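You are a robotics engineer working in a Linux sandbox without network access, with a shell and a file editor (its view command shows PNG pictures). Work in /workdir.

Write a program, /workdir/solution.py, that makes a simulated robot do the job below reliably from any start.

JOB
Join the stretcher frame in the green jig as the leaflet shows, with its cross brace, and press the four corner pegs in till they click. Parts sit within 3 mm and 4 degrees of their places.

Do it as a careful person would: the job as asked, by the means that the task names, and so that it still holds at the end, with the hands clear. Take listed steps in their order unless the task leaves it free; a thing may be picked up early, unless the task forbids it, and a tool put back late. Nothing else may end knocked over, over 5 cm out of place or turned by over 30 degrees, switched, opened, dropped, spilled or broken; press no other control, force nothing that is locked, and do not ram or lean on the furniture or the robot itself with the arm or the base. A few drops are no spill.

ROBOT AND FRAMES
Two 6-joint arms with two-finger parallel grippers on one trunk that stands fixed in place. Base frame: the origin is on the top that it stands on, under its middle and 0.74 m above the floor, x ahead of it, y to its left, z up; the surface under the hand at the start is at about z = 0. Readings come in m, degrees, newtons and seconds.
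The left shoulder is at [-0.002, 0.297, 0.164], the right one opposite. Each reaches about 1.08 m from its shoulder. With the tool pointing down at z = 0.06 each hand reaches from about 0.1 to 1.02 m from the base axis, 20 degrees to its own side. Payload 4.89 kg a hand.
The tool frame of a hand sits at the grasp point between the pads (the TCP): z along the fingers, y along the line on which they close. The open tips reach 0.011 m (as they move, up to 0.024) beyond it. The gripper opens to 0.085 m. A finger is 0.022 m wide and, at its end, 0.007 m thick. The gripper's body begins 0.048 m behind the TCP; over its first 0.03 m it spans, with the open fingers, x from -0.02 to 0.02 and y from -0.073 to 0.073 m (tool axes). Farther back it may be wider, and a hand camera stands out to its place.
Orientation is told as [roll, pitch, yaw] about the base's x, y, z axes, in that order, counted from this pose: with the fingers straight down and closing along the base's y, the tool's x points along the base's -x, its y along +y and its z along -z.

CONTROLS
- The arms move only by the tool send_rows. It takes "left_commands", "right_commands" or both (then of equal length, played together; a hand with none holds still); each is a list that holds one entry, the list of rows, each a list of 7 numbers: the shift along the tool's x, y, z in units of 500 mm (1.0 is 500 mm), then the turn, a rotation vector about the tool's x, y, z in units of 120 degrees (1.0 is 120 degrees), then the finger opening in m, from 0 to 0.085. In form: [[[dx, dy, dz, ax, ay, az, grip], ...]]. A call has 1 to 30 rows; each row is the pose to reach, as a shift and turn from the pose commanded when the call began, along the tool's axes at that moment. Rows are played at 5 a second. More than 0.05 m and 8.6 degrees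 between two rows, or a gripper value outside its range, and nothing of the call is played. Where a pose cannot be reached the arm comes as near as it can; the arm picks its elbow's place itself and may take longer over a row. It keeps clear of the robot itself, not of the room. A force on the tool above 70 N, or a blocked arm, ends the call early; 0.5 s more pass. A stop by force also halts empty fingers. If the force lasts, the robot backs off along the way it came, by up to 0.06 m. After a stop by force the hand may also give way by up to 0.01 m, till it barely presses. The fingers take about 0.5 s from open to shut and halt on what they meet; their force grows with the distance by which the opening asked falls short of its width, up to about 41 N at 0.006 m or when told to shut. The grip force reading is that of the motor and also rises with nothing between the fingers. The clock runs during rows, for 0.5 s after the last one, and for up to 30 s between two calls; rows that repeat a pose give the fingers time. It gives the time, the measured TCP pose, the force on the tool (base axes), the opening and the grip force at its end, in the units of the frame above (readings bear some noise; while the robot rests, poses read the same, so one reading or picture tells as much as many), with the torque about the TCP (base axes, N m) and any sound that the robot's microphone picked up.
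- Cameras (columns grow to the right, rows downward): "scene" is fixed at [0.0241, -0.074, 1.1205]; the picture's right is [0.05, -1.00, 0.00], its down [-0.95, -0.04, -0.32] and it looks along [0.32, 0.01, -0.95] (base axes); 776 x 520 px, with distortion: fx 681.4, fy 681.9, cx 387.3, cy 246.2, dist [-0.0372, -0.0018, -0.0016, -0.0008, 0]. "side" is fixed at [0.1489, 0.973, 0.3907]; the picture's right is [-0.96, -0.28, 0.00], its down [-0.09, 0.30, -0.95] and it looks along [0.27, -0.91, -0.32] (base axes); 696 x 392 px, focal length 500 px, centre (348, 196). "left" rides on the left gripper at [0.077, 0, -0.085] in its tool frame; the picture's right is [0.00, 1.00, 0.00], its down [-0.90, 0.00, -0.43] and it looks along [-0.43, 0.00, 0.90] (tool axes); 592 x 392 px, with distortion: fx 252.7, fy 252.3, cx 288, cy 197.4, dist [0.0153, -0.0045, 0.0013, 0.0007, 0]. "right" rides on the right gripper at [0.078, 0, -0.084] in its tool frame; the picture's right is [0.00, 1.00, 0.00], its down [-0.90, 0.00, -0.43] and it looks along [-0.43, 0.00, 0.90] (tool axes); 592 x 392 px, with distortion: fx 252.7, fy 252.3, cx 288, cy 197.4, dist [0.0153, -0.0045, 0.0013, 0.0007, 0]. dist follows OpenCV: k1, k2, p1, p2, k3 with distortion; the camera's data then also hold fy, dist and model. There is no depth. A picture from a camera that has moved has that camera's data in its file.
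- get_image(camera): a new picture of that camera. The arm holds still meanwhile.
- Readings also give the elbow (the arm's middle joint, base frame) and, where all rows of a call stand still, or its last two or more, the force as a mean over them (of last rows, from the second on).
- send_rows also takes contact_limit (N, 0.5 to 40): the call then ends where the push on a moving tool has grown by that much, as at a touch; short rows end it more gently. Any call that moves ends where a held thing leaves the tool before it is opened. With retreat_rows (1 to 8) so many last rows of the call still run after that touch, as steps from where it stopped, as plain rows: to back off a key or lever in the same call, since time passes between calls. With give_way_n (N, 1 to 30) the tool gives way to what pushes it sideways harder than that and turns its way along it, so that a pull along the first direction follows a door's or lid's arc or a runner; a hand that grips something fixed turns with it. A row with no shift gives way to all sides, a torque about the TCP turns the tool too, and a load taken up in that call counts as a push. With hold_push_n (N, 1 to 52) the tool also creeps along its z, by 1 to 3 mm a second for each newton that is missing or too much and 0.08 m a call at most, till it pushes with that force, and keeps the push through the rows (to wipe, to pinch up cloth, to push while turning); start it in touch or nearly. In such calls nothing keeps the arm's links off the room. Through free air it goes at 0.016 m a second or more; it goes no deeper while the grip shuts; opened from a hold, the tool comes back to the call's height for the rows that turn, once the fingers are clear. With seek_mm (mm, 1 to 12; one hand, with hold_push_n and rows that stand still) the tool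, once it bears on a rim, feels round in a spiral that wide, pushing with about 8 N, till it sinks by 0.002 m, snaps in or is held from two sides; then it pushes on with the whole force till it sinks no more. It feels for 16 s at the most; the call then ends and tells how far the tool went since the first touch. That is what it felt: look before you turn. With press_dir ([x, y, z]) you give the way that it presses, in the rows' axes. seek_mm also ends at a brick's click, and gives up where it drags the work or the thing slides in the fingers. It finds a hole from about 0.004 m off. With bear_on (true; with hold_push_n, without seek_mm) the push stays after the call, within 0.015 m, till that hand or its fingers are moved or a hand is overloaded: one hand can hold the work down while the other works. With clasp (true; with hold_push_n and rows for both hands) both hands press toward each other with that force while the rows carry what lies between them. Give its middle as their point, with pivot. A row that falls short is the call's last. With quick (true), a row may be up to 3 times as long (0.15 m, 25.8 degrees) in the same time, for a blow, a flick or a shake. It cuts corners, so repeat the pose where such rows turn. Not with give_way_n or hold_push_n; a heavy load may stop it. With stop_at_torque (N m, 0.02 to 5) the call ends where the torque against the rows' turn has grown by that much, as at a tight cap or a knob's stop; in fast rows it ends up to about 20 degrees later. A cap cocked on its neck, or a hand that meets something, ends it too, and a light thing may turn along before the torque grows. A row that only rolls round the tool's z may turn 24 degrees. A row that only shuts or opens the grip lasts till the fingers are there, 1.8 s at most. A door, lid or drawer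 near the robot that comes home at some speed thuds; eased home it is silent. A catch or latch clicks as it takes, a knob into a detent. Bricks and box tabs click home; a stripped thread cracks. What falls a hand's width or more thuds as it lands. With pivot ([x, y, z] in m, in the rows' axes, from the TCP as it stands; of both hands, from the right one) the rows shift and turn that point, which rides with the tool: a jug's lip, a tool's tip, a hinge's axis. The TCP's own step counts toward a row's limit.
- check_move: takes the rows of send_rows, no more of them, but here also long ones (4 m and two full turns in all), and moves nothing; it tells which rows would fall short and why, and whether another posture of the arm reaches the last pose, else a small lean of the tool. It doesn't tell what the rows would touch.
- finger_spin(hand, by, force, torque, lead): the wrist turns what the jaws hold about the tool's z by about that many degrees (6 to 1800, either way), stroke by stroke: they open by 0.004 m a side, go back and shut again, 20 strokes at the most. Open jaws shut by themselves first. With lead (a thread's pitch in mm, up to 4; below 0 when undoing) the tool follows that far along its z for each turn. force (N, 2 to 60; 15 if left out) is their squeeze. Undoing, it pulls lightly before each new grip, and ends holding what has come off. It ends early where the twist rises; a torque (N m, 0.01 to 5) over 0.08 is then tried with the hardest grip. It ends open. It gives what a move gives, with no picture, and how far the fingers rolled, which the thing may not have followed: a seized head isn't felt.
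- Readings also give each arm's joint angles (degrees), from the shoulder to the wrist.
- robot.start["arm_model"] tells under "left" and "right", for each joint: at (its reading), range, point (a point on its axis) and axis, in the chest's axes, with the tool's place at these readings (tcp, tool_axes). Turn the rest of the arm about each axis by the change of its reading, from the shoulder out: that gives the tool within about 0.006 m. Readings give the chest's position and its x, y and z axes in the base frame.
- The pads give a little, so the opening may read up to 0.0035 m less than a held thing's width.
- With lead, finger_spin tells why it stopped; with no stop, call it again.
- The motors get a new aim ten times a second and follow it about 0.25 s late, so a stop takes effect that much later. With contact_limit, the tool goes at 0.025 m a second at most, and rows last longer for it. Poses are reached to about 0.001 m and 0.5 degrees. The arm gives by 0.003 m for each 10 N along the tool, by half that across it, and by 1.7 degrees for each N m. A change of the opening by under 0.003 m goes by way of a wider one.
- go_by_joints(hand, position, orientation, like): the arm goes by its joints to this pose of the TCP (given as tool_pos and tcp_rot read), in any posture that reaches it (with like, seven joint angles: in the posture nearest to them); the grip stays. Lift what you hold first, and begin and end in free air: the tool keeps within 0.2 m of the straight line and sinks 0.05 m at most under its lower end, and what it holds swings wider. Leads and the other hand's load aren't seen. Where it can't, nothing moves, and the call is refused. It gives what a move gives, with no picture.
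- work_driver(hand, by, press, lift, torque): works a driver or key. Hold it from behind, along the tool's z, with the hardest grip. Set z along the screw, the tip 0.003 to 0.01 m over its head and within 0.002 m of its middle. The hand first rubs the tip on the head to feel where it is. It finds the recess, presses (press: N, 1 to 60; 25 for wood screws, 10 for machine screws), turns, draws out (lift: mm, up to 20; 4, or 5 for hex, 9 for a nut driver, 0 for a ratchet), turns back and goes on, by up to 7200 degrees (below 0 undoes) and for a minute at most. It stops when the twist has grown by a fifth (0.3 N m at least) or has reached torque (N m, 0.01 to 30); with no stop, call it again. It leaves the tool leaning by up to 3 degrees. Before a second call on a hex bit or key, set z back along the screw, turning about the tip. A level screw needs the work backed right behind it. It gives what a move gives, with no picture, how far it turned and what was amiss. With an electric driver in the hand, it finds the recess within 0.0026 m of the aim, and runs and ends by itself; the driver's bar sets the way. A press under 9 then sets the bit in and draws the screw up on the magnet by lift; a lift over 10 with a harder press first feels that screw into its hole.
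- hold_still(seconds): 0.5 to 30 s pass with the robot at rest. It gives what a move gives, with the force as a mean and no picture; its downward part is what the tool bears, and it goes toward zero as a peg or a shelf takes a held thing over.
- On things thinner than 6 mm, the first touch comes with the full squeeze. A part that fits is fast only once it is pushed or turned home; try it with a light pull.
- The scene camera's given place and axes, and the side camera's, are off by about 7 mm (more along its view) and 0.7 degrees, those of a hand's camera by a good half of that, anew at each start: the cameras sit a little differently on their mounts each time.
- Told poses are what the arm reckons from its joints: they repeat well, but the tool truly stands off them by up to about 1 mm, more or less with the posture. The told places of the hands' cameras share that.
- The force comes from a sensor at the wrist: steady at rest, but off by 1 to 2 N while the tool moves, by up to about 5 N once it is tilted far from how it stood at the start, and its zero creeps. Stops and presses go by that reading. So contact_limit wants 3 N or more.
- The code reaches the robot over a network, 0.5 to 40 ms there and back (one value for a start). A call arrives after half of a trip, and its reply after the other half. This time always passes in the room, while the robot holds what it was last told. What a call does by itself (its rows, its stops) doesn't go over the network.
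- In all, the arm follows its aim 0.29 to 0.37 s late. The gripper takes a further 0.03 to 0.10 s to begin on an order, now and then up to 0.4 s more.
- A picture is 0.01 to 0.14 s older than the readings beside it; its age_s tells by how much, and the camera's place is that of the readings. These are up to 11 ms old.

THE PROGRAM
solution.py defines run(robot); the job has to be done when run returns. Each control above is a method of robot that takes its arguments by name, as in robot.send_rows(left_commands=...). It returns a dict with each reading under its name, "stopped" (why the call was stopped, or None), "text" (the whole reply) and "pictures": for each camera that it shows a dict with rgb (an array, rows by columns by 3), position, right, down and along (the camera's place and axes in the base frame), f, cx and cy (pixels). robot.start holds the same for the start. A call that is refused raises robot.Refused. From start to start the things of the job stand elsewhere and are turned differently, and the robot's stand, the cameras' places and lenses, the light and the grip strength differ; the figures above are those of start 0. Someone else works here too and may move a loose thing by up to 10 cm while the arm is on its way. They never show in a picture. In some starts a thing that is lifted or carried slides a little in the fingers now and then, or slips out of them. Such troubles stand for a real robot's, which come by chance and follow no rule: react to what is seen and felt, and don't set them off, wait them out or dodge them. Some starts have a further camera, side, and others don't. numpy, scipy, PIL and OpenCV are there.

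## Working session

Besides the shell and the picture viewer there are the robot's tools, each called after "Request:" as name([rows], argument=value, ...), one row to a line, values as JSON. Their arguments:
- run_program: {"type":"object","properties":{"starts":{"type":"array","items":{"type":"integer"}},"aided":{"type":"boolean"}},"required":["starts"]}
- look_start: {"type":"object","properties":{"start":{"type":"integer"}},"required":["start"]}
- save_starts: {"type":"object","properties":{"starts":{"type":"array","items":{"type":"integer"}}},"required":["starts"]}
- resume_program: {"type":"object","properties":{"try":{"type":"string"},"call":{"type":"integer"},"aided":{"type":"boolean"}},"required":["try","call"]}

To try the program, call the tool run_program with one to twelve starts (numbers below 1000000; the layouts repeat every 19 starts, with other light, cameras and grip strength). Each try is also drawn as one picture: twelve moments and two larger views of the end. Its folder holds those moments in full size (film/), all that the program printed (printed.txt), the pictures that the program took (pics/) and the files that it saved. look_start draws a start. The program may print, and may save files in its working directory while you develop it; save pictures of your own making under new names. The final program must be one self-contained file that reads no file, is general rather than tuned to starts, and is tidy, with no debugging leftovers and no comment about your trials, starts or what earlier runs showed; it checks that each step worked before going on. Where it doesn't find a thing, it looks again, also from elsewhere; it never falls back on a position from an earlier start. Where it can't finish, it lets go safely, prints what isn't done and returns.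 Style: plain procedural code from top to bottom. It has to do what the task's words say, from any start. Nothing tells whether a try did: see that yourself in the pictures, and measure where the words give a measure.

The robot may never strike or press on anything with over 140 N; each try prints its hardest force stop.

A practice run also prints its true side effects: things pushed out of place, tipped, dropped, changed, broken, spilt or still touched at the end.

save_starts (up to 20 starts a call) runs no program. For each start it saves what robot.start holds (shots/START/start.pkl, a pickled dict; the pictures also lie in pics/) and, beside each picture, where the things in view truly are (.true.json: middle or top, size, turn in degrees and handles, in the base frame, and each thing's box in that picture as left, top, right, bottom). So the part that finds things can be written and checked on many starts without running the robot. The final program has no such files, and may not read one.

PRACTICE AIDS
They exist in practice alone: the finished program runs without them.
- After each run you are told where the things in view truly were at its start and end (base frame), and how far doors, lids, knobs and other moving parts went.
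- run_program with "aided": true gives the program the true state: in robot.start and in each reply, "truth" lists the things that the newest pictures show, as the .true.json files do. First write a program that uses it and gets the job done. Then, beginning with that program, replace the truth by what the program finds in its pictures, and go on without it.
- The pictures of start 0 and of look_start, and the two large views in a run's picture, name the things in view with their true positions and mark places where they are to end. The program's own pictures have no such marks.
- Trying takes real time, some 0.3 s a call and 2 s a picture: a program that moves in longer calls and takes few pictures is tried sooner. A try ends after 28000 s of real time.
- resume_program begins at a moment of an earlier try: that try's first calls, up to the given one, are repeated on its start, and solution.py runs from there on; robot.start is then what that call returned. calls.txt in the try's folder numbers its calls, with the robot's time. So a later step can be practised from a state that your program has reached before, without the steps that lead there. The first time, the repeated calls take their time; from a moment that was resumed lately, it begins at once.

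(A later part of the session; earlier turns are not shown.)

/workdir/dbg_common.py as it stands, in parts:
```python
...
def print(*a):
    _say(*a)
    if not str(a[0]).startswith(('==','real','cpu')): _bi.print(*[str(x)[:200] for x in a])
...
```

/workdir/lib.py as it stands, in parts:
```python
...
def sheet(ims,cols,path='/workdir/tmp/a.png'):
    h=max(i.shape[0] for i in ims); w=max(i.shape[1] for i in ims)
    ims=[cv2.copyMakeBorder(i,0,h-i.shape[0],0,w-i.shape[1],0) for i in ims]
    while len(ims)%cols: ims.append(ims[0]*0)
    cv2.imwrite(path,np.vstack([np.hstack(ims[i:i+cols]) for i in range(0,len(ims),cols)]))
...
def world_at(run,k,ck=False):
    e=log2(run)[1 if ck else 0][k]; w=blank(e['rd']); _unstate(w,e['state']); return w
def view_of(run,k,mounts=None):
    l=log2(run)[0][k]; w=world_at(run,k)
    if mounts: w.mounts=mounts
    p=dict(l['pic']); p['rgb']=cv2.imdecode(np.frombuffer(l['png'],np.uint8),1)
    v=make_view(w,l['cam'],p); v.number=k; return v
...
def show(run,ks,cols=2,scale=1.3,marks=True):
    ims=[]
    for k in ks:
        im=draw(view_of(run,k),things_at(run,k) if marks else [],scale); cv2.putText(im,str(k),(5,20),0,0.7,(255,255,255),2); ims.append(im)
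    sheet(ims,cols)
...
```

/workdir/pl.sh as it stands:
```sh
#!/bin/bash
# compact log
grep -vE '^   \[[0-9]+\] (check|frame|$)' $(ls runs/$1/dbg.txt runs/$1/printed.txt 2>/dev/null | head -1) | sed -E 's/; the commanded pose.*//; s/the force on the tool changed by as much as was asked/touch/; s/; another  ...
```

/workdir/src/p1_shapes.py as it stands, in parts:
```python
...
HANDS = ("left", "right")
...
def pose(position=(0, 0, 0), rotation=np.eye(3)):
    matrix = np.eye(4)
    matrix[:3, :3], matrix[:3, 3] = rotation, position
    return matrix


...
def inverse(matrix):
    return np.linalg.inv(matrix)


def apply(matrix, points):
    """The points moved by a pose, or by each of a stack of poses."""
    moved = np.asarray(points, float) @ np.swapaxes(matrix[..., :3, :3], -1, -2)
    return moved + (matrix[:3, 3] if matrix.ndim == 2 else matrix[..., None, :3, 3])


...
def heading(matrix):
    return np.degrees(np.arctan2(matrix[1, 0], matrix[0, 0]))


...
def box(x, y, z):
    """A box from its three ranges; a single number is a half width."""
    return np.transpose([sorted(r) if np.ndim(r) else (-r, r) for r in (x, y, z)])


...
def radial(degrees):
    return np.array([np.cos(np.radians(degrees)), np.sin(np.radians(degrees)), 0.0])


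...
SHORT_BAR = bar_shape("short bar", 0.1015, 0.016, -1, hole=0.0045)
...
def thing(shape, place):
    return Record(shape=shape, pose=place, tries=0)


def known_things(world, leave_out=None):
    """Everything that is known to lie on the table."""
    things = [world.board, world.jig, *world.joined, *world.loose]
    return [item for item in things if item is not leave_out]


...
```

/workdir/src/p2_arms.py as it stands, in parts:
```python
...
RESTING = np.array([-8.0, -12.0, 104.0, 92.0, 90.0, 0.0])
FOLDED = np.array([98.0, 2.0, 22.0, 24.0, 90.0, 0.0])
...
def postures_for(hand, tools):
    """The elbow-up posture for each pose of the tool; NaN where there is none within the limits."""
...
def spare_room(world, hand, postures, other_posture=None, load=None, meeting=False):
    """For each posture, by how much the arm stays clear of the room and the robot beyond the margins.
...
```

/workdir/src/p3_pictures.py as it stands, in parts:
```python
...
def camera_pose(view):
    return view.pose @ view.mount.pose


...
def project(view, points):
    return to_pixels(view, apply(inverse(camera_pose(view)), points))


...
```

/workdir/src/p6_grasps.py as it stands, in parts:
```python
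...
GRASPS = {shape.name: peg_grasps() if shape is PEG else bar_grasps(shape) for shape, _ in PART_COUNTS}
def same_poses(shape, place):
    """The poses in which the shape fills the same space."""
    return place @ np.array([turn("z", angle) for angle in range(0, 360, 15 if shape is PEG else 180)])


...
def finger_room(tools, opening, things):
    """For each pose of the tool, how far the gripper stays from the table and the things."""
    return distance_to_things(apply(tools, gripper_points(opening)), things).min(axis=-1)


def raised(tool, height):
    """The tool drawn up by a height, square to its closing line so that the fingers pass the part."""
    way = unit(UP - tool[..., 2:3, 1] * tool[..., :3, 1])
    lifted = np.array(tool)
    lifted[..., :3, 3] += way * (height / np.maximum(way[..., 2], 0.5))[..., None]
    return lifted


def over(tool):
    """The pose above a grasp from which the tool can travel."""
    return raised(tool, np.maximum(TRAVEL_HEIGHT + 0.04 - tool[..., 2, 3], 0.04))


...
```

View /workdir/tmp/a.png

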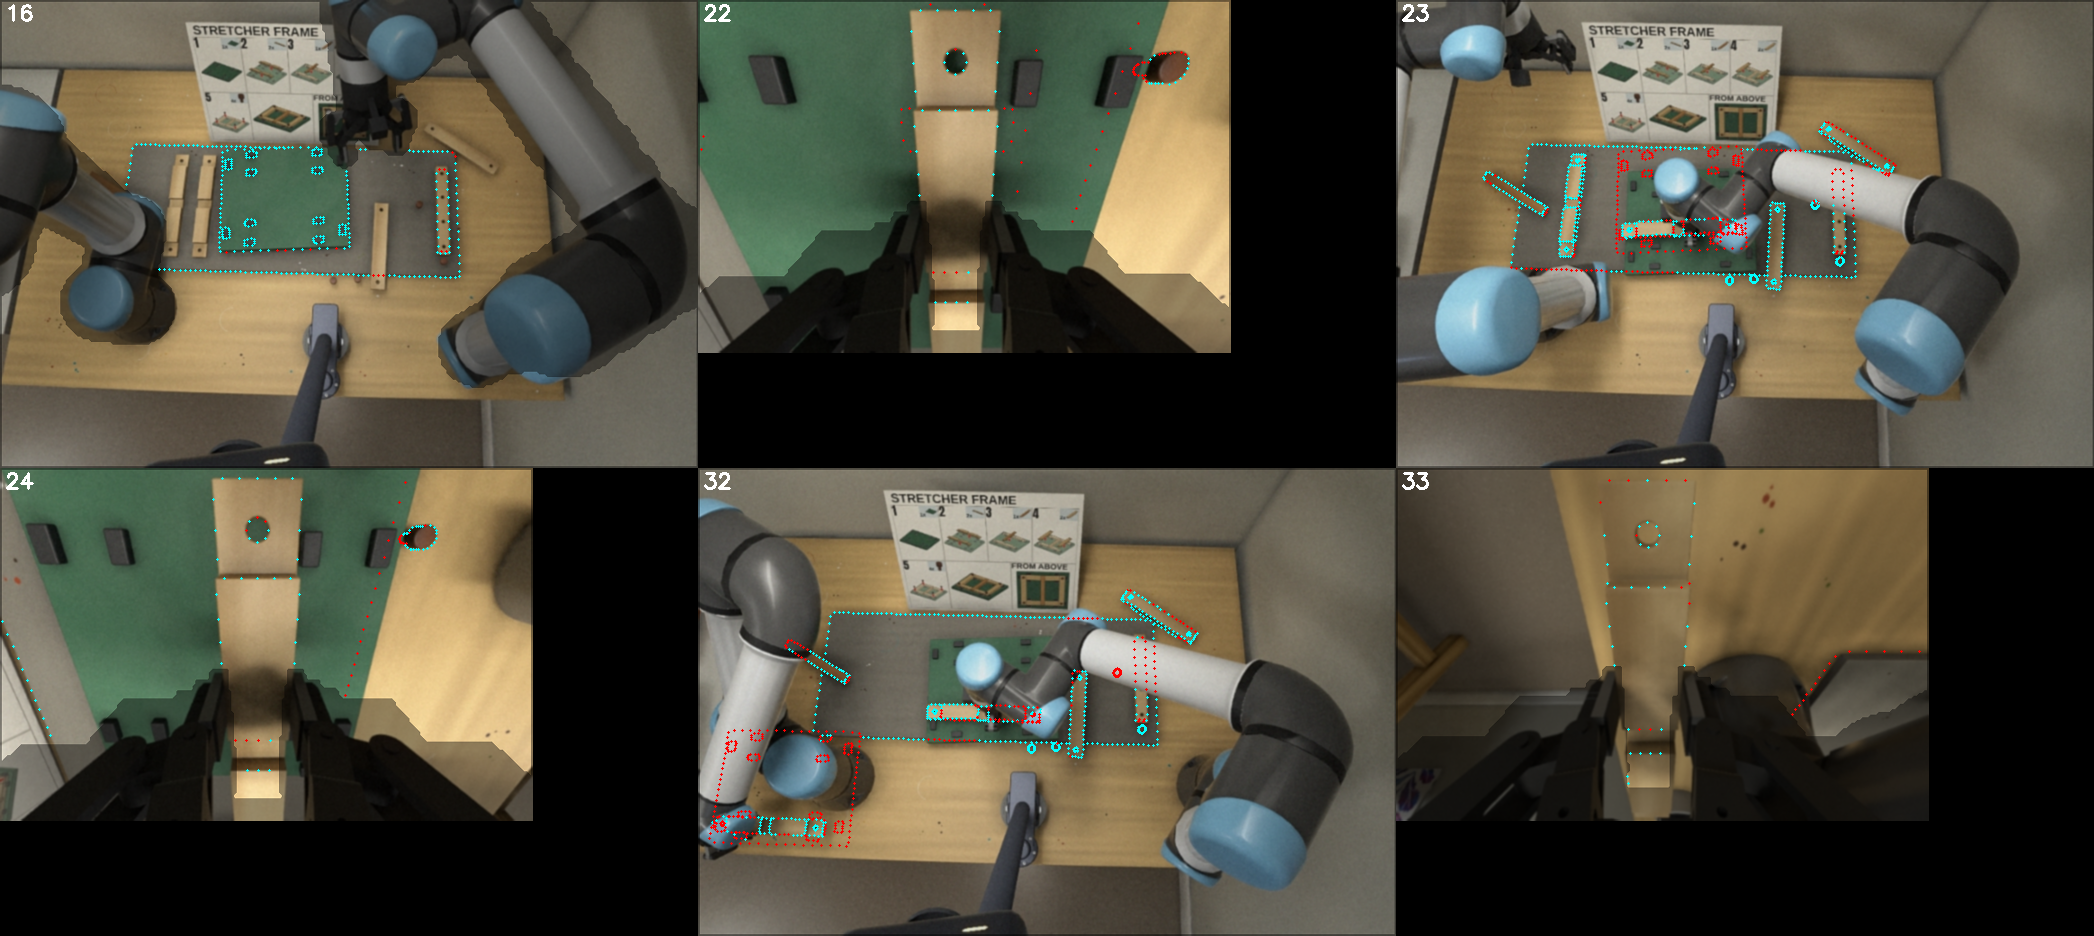

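```bash
cd /workdir; cat > tmp/v2.py <<'E'
from lib import *
run='021_start14'
for ck in (17,18,19):
    w=world_at(run,ck,True); p=[x for x in w.loose if x.shape is SHORT_BAR][0]
    print(ck,p.pose[:3,3],heading(p.pose),'board',w.board.pose[:3,3],heading(w.board.pose),'jig',w.jig.pose[:3,3],w.room_margin,w.refused)
    things=known_things(w,p)
    rows=[]
    for hand in HANDS:
        for g in GRASPS[p.shape.name]:
            for t in same_poses(p.shape,p.pose)@g.pose:
                if t[2,2]>-0.55: continue
                ways=np.array([t,raised(t[None],np.array([0.02]))[0],over(t)]); P=postures_for(hand,ways)
                r=max(spare_room(w,hand,P,a,thing(p.shape,inverse(g.pose))).min() for a in (RESTING,FOLDED))
                f=finger_room(ways[:2],g.width+0.006,things).min()
                rows.append((r,f,hand,t[:3,3].round(3),t[:3,2].round(2),t[:3,0].round(2)))
    rows.sort(key=lambda x:-x[0])
    print(len(rows),'arm ok',sum(r[0]>0.002 for r in rows),'fingers ok',sum(r[1]>0.001 for r in rows))
    for r in rows[:3]+[r for r in rows if r[1]>0.001][:4]: print('   %.4f %.4f'%r[:2],*r[2:])
show(run,[55,57,59,60,61,16],cols=3,scale=0.9)
E
python tmp/v2.py; grep -h "frame mm" runs/021_start*/dbg.txt | python -c "
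import sys,re,ast,numpy as np
v=[]
for l in sys.stdin:
    m=np.array(ast.literal_eval(l[l.index('[['):])); v.append((m[:,0]@m[:,1]/m[:,1].sum(),m[0,0],m[0,1]))
v=np.array(v); print(len(v)); print(v[np.argsort(v[:,0])][:12].round(2)); print(np.percentile(v,[5,50,95],axis=0))"
```

```text
17 [ 0.1106 -0.0852  0.009 ] 105.56151437566608 board [0.309  0.0979 0.014 ] 0.0062224140296113836 jig [0.3088 0.0984 0.034 ] 0.015000000000000003 {'left': [], 'right': []}
240 arm ok 0 fingers ok 208
   -0.0025 0.0101 left [ 0.109 -0.079  0.035] [-0.07  0.25 -0.97] [-0.26  0.93  0.26]
   -0.0025 0.0062 left [ 0.115 -0.102  0.035] [-0.07  0.25 -0.97] [-0.26  0.93  0.26]
   -0.0025 0.0029 left [ 0.12  -0.12   0.035] [-0.07  0.25 -0.97] [-0.26  0.93  0.26]
   -0.0025 0.0101 left [ 0.109 -0.079  0.035] [-0.07  0.25 -0.97] [-0.26  0.93  0.26]
   -0.0025 0.0062 left [ 0.115 -0.102  0.035] [-0.07  0.25 -0.97] [-0.26  0.93  0.26]
   -0.0025 0.0029 left [ 0.12  -0.12   0.035] [-0.07  0.25 -0.97] [-0.26  0.93  0.26]
   -0.0025 0.0100 left [ 0.106 -0.067  0.035] [-0.13  0.48 -0.87] [-0.23  0.83  0.5 ]
18 [ 0.0929 -0.0749  0.009 ] 105.65209945995721 board [0.309  0.0979 0.014 ] 0.0062224140296113836 jig [0.3088 0.0984 0.034 ] 0.015000000000000003 {'left': [], 'right': []}
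240 arm ok 0 fingers ok 240
   -0.0203 0.0101 right [ 0.099 -0.098  0.035] [ 0.07 -0.25 -0.97] [ 0.26 -0.93  0.26]
   -0.0203 0.0041 right [ 0.099 -0.098  0.029] [ 0.07 -0.25 -0.97] [ 0.26 -0.93  0.26]
   -0.0203 0.0101 left [ 0.086 -0.052  0.035] [-0.07  0.25 -0.97] [-0.26  0.93  0.26]
   -0.0203 0.0101 right [ 0.099 -0.098  0.035] [ 0.07 -0.25 -0.97] [ 0.26 -0.93  0.26]
   -0.0203 0.0041 right [ 0.099 -0.098  0.029] [ 0.07 -0.25 -0.97] [ 0.26 -0.93  0.26]
   -0.0203 0.0101 left [ 0.086 -0.052  0.035] [-0.07  0.25 -0.97] [-0.26  0.93  0.26]
   -0.0203 0.0101 left [ 0.091 -0.069  0.035] [-0.07  0.25 -0.97] [-0.26  0.93  0.26]
19 [ 0.0951 -0.027   0.009 ] 106.1342402116666 board [0.309  0.0979 0.014 ] 0.0062224140296113836 jig [0.3088 0.0984 0.034 ] 0.015000000000000003 {'left': [], 'right': []}
240 arm ok 0 fingers ok 240
   -0.0123 0.0101 left [ 0.105 -0.062  0.035] [-0.07  0.25 -0.97] [-0.27  0.93  0.26]
   -0.0123 0.0101 left [ 0.111 -0.083  0.035] [-0.07  0.25 -0.97] [-0.27  0.93  0.26]
   -0.0123 0.0041 left [ 0.105 -0.062  0.029] [-0.07  0.25 -0.97] [-0.27  0.93  0.26]
   -0.0123 0.0101 left [ 0.105 -0.062  0.035] [-0.07  0.25 -0.97] [-0.27  0.93  0.26]
   -0.0123 0.0101 left [ 0.111 -0.083  0.035] [-0.07  0.25 -0.97] [-0.27  0.93  0.26]
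   -0.0123 0.0041 left [ 0.105 -0.062  0.029] [-0.07  0.25 -0.97] [-0.27  0.93  0.26]
   -0.0123 0.0041 left [ 0.111 -0.083  0.029] [-0.07  0.25 -0.97] [-0.27  0.93  0.26]
100
[[2.0e-02 2.0e-02 3.4e+01]
 [5.0e-02 5.0e-02 2.0e+01]
 [7.0e-01 5.5e-01 4.3e+01]
 [7.0e-01 4.0e-01 1.0e+01]
 [7.0e-01 5.0e-01 6.2e+01]
 [7.1e-01 7.1e-01 1.9e+01]
 [7.1e-01 8.2e-01 5.2e+01]
 [7.2e-01 6.7e-01 5.5e+01]
 [7.5e-01 7.8e-01 5.3e+01]
 [7.6e-01 7.4e-01 2.5e+01]
 [7.6e-01 6.2e-01 6.7e+01]
 [7.6e-01 5.7e-01 5.3e+01]]
[[ 0.70953356  0.5595     21.9       ]
 [ 0.85921676  0.81       42.        ]
 [ 0.922246    0.91       62.2       ]]
```

View /workdir/tmp/a.png

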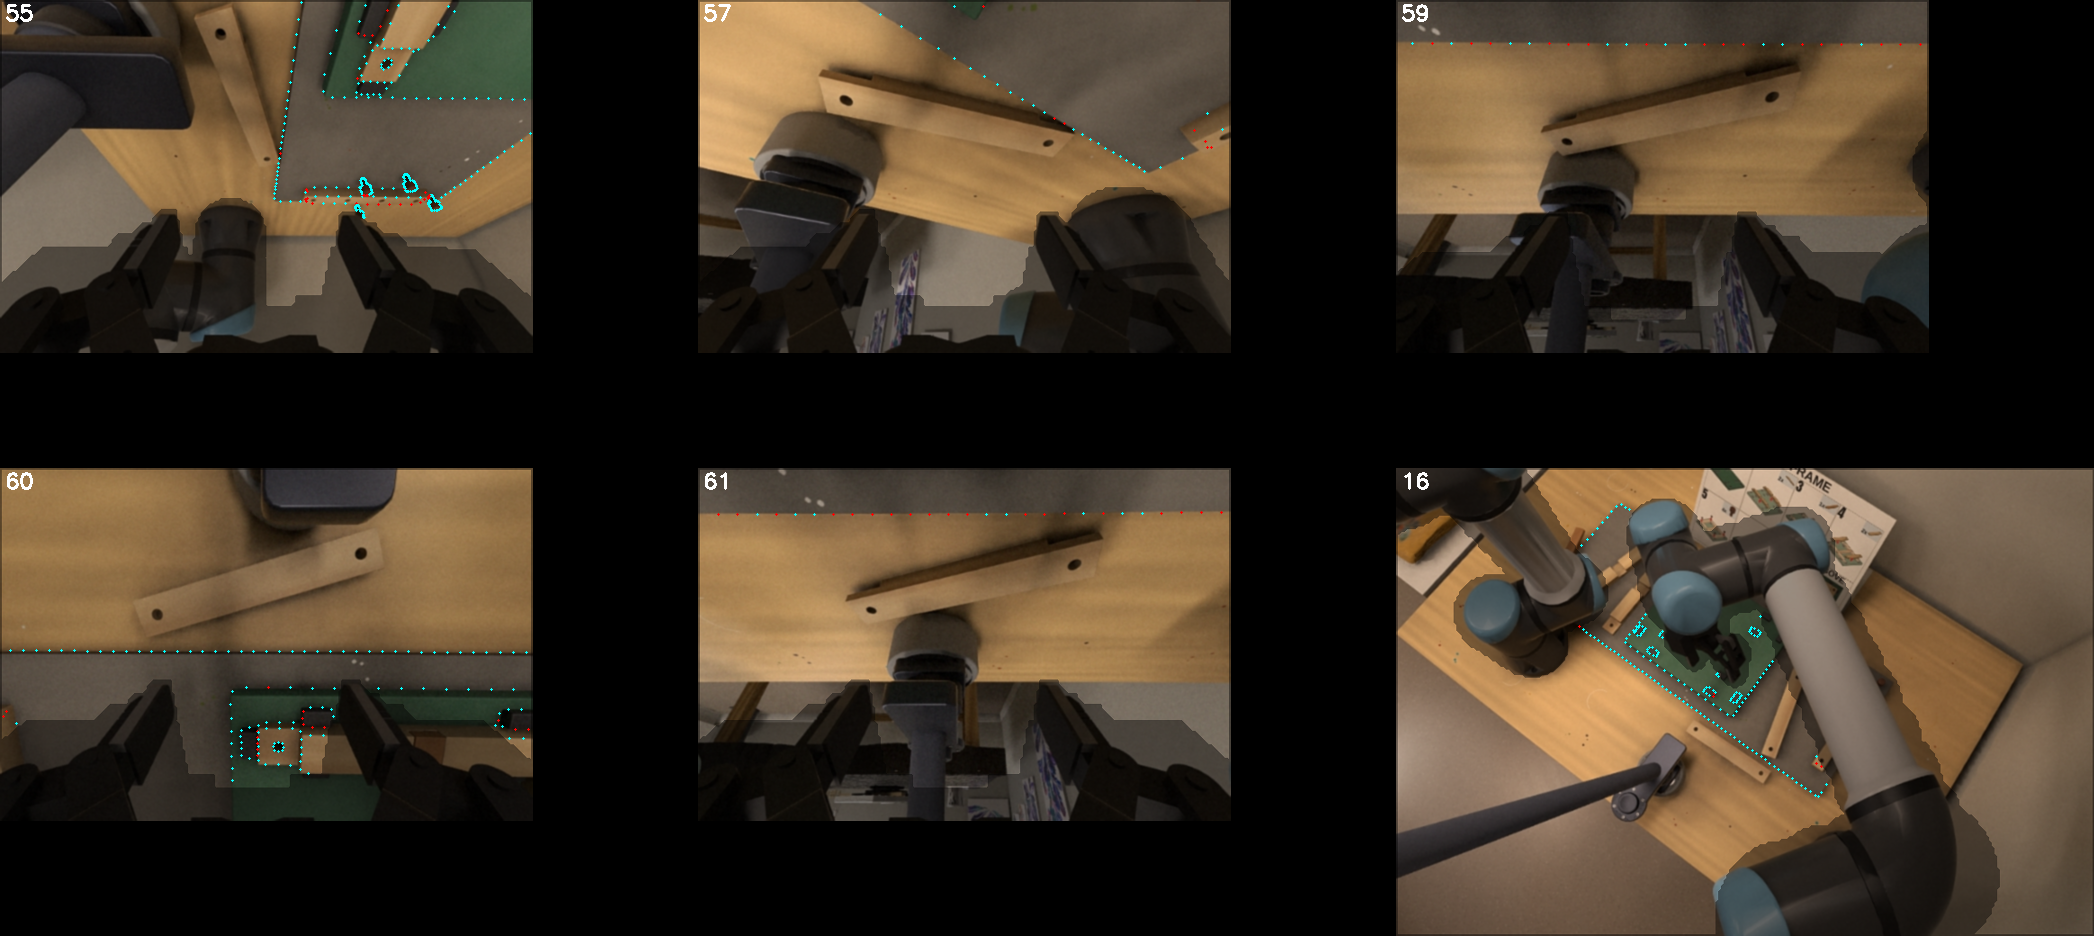

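```bash
cd /workdir; cat > tmp/v3.py <<'E'
from lib import *
run='021_start14'
def wire(v,im,b,scale,col):
    (x0,y0,z0),(x1,y1,z1)=b
    C=np.array(list(product((x0,x1),(y0,y1),(z0,z1))))
    for i in range(8):
        for j in range(i):
            if bin(i^j).count('1')==1:
                P=np.linspace(C[i],C[j],20); L=apply(inverse(camera_pose(v)),P); P=P[L[:,2]>0.03]
                if len(P)>1: cv2.polylines(im,[(project(v,P)*scale).astype(np.int32)],False,col,1)
ims=[]
for k in (55,57,60,61):
    v=view_of(run,k); im=cv2.resize((255*(v.rgb[:,:,::-1]/255).clip(0,1)**0.55).astype(np.uint8),None,fx=1.6,fy=1.6)
    wire(v,im,box((-0.13,0.07),0.045,(0,0.12)),1.6,(0,0,255))
    for z in (0,0.02): cv2.polylines(im,[(project(v,np.array([radial(a)*0.04+(0,0,z) for a in range(0,360,10)]))*1.6).astype(np.int32)],True,(0,255,0),1)
    ims.append(im); print(k,camera_pose(v)[:3,3])
sheet(ims,2)
E
python tmp/v3.py
```

```text
55 [0.1185 0.0884 0.2238]
57 [ 0.2223 -0.0189  0.1609]
60 [ 0.1109 -0.0267  0.2082]
61 [ 0.2251 -0.0277  0.1616]
```

View /workdir/tmp/a.png

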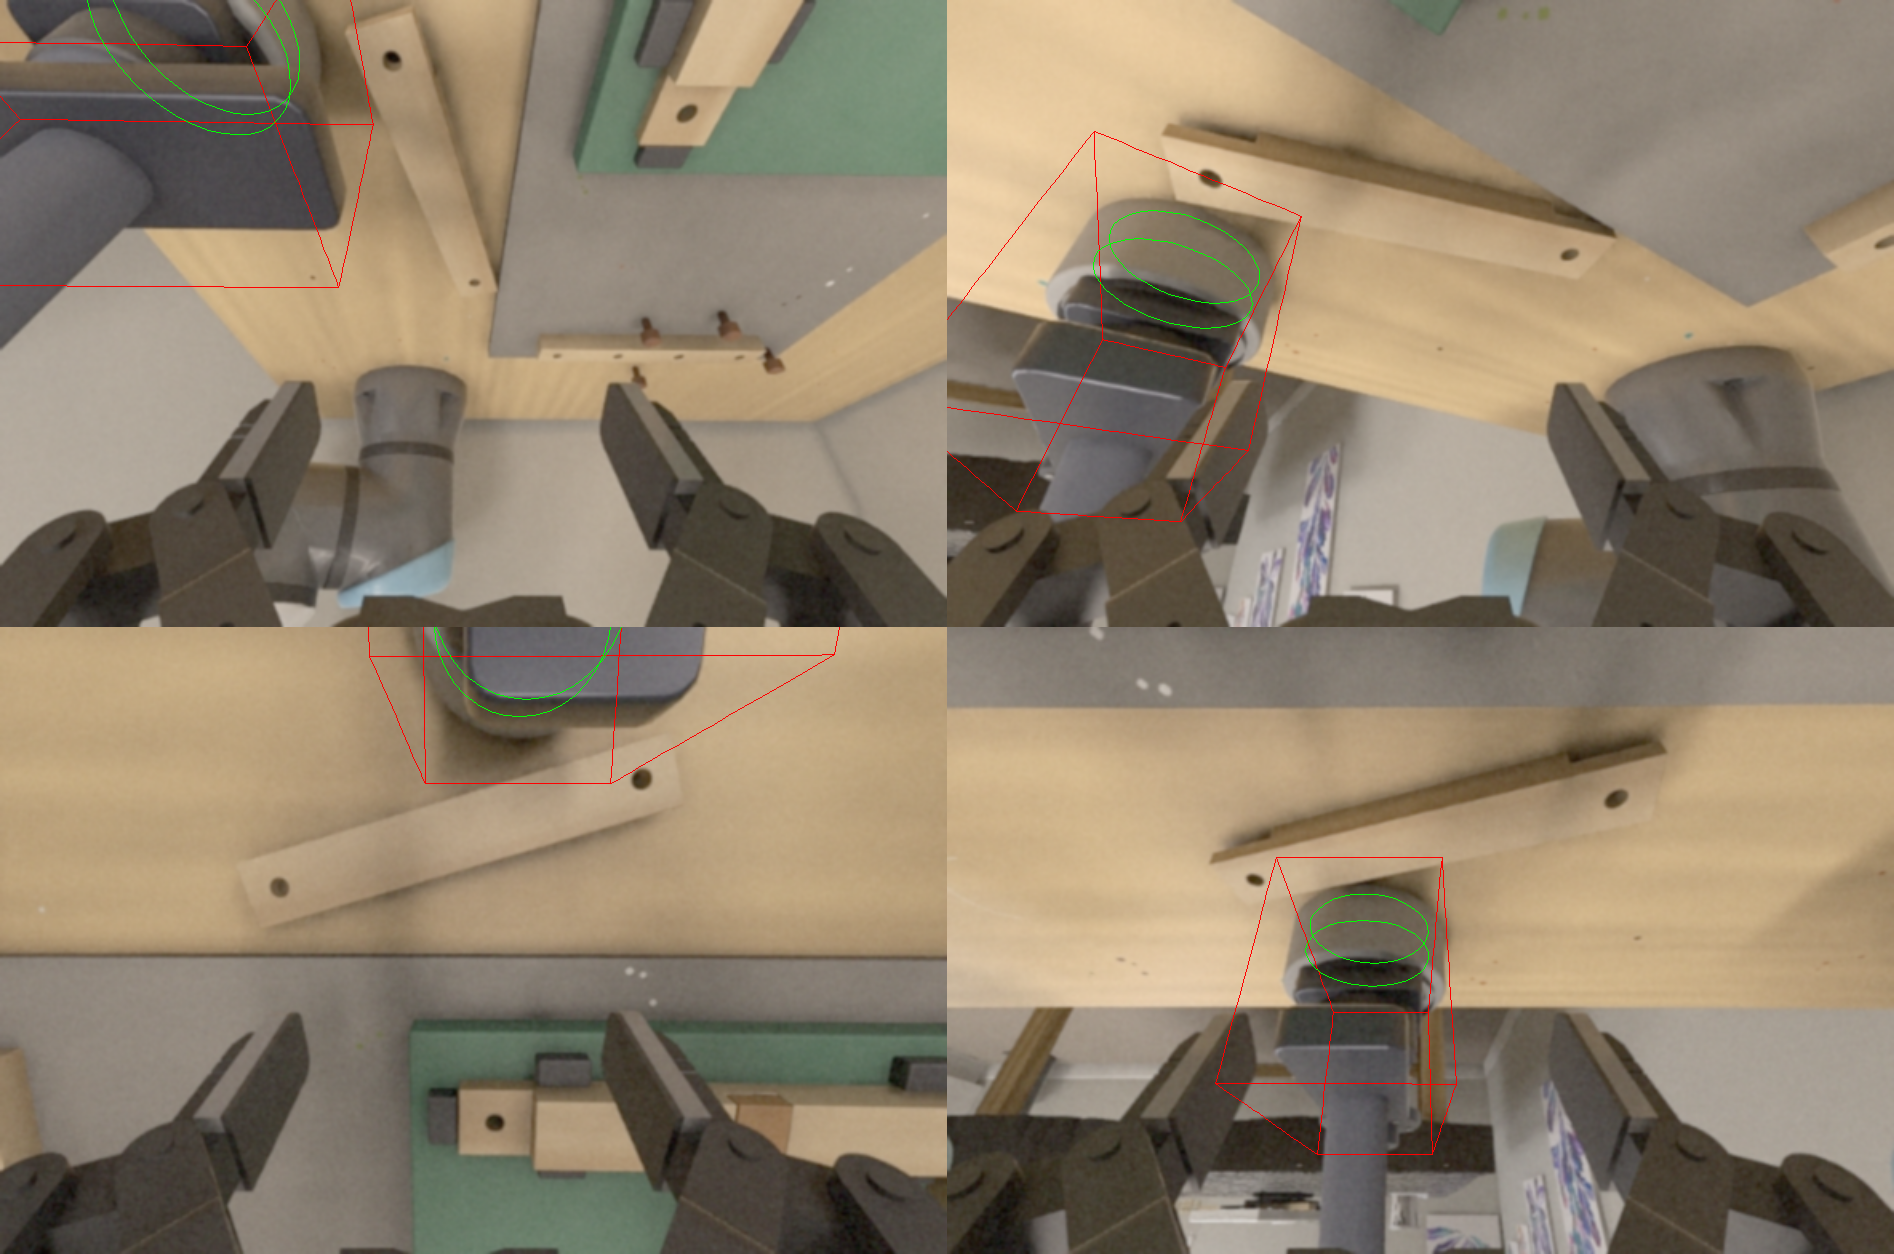

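```bash
cd /workdir; cat > tmp/v4.py <<'E'
from lib import *
from scipy.optimize import least_squares
run='021_start14'
V={k:view_of(run,k) for k in (55,57,60,61)}
def tri(obs):
    r=least_squares(lambda p:np.concatenate([project(V[k],p[None])[0]-np.array(px)/1.6 for k,px in obs.items()]),[0.06,0,0.09]); return r.x.round(4),np.abs(r.fun).max().round(1)
print(tri({55:(297,95),60:(706,70),57:(63,368),61:(329,419)}))
print(tri({55:(347,227),60:(467,70),57:(263,406),61:(459,419)}))
print(tri({57:(90,322),61:(333,383)}),tri({57:(276,358),61:(458,383)}))
ims=[]
def wire(v,im,b,scale,col):
    (x0,y0,z0),(x1,y1,z1)=b
    C=np.array(list(product((x0,x1),(y0,y1),(z0,z1))))
    for i in range(8):
        for j in range(i):
            if bin(i^j).count('1')==1:
                P=np.linspace(C[i],C[j],20); L=apply(inverse(camera_pose(v)),P); P=P[L[:,2]>0.03]
                if len(P)>1: cv2.polylines(im,[(project(v,P)*scale).astype(np.int32)],False,col,1)
V[16]=view_of('021_start6',16)
for k in (55,57,61,16):
    v=V[k]; s=1.3; im=cv2.resize((255*(v.rgb[:,:,::-1]/255).clip(0,1)**0.55).astype(np.uint8),None,fx=s,fy=s)
    wire(v,im,box((-0.12,0.068),0.028,(0.06,0.11)),s,(0,0,255))
    for z in (0,0.05): cv2.polylines(im,[(project(v,np.array([radial(a)*0.05+(0,0,z) for a in range(0,360,10)]))*s).astype(np.int32)],True,(0,255,0),1)
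    ims.append(im)
sheet(ims,2)
E
python tmp/v4.py
```

```text
(array([0.0722, 0.0267, 0.1069]), np.float64(4.5))
(array([ 0.0728, -0.0265,  0.1066]), np.float64(4.0))
(array([0.0673, 0.0274, 0.089 ]), np.float64(0.3)) (array([ 0.1086, -0.026 ,  0.107 ]), np.float64(1.4))
```

```bash
cd /workdir; for s in 24 32 34; do echo "--- $s"; ./pl.sh 021_start$s 170 | grep -B9 -A6 "did not get"; done
```

```text
--- 24
 [444] held 50 [0.95 0.89 0.82 0.73 0.67] 33 mm [ 0.2 -0. -0.2] deg [-0. 0.1 0. ]
 [444] correction mm [0.8 0.1 0.2] deg [-0.1 0. -0.1]
 [455] lowered [ 0. 0.4 -0.8] [0.9, 0.3, 1.4] [0.2, 0.17, -0.03] None None
 [466] lowered [-0.1 0.4 8.2] [0.7, 0.0, 1.3] [0.02, 0.11, 0.02] stopped in row 9 ( None
== ck 14 t 467.5 cpu 42 pics 51 joined 4 loose 5 {}
== ck 15 t 486.1 cpu 43 pics 53 joined 4 loose 5 {}
 [498] pick short bar [ 0.3426 -0.1634 0.023 ] [ 0. -0. 1.] fit 0.98 right cost 2.7 0.046
 [507] hover 0.99 62 mm [-0.1 -0.2 0. ] deg [ 0. -0. -0.1]
 [516] grip gap 0.0 0.032
Setback: the fingers did not get the short bar.
== ck 16 t 517.1 cpu 47 pics 56 joined 4 loose 5 {}
 [533] not confirmed short bar [ 0.3425 -0.1636 0.023 ] None 56
== ck 17 t 533.2 cpu 50 pics 58 joined 4 loose 4 {}
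 [556] found short bar [ 0.3542 -0.2598 0.023 ] [ 0. -0. 1.] 0.94
 [556] searched for short bar [ 0.3425 -0.1636 0.023 ] found
== ck 18 t 556.4 cpu 55 pics 62 joined 4 loose 5 {}
--- 32
 [637] held 63 [0.93 0.88 0.87 0.81 0.74] 47 mm [ 0. -0. -0.2] deg [-0. -0.3 0.1]
 [637] correction mm [0.3 0.8 0.3] deg [0.3 0.1 0.1]
 [647] lowered [ 0.3 -0.1 -0.7] [-0.9, -0.4, 2.6] [0.02, -0.15, 0.01] None None
 [667] lowered [-0.4 0.1 8. ] [0.0, 0.7, 1.5] [-0.09, -0.03, 0.0] stopped in row 10 None
== ck 22 t 668.4 cpu 56 pics 64 joined 5 loose 4 {}
== ck 23 t 680.3 cpu 57 pics 66 joined 5 loose 4 {}
 [699] pick peg [ 0.1406 -0.1444 0.0159] [-0. 0. 1.] fit 0.88 left cost 0.5 0.03
 [706] hover 0.85 36 mm [ 0.2 -0.5 -0. ] deg [ 0. -0. 0.]
 [715] grip gap 0.0 0.016
Setback: the fingers did not get the peg.
== ck 24 t 716.5 cpu 63 pics 69 joined 5 loose 4 {}
 [730] forgot peg [ 0.1401 -0.1447 0.0159] 0.08 69
 [730] found peg [ 0.1136 -0.0539 0.0077] [1. 0. 0.] 0.84
 [730] pick peg [ 0.0945 -0.1926 0.0077] [-1. -0. -0.] fit 0.95 left cost 3.3 0.022
 [738] hover 0.99 42 mm [-0. -0.2 -0.2] deg [-0.1 -0. -0. ]
== ck 25 t 749.9 cpu 69 pics 72 joined 5 loose 3 {'left': 'peg'}
--- 34
 [250] held 32 [1.01 0.96 0.8 0.84 0.64] 71 mm [ 0. 0. -0.] deg [ 0. 0. -0.]
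 [250] correction mm [ 1.1 -0.3 -0.7] deg [ 0.2 -0.1 -0.2]
 [260] lowered [ 0.4 -0.4 0.1] [-1.0, 0.2, 2.2] [-0.25, 0.04, -0.15] stopped in row 9 ( None
 [272] lowered [-0.2 0.3 8. ] [0.1, -0.3, 1.2] [0.02, 0.0, 0.01] stopped in row 10 None
== ck 9 t 273.4 cpu 37 pics 33 joined 1 loose 8 {}
== ck 10 t 287.0 cpu 38 pics 35 joined 1 loose 8 {}
 [299] pick long bar [0.3083 0.3001 0.023 ] [0. 0. 1.] fit 0.94 right cost 3.4 0.046
 [313] hover 0.95 94 mm [ 1.1 -0.3 -0. ] deg [-0. 0. -0.]
 [322] grip gap 0.0 0.032
Setback: the fingers did not get the long bar.
== ck 11 t 323.7 cpu 42 pics 38 joined 1 loose 8 {}
 [350] not confirmed long bar [0.3094 0.2999 0.023 ] None 38
== ck 12 t 349.6 cpu 44 pics 40 joined 1 loose 7 {}
 [363] found long bar [0.349 0.3566 0.023 ] [-0. 0. 1.] 0.92
 [363] searched for long bar [0.3094 0.2999 0.023 ] found
== ck 13 t 363.1 cpu 45 pics 42 joined 1 loose 8 {}
```

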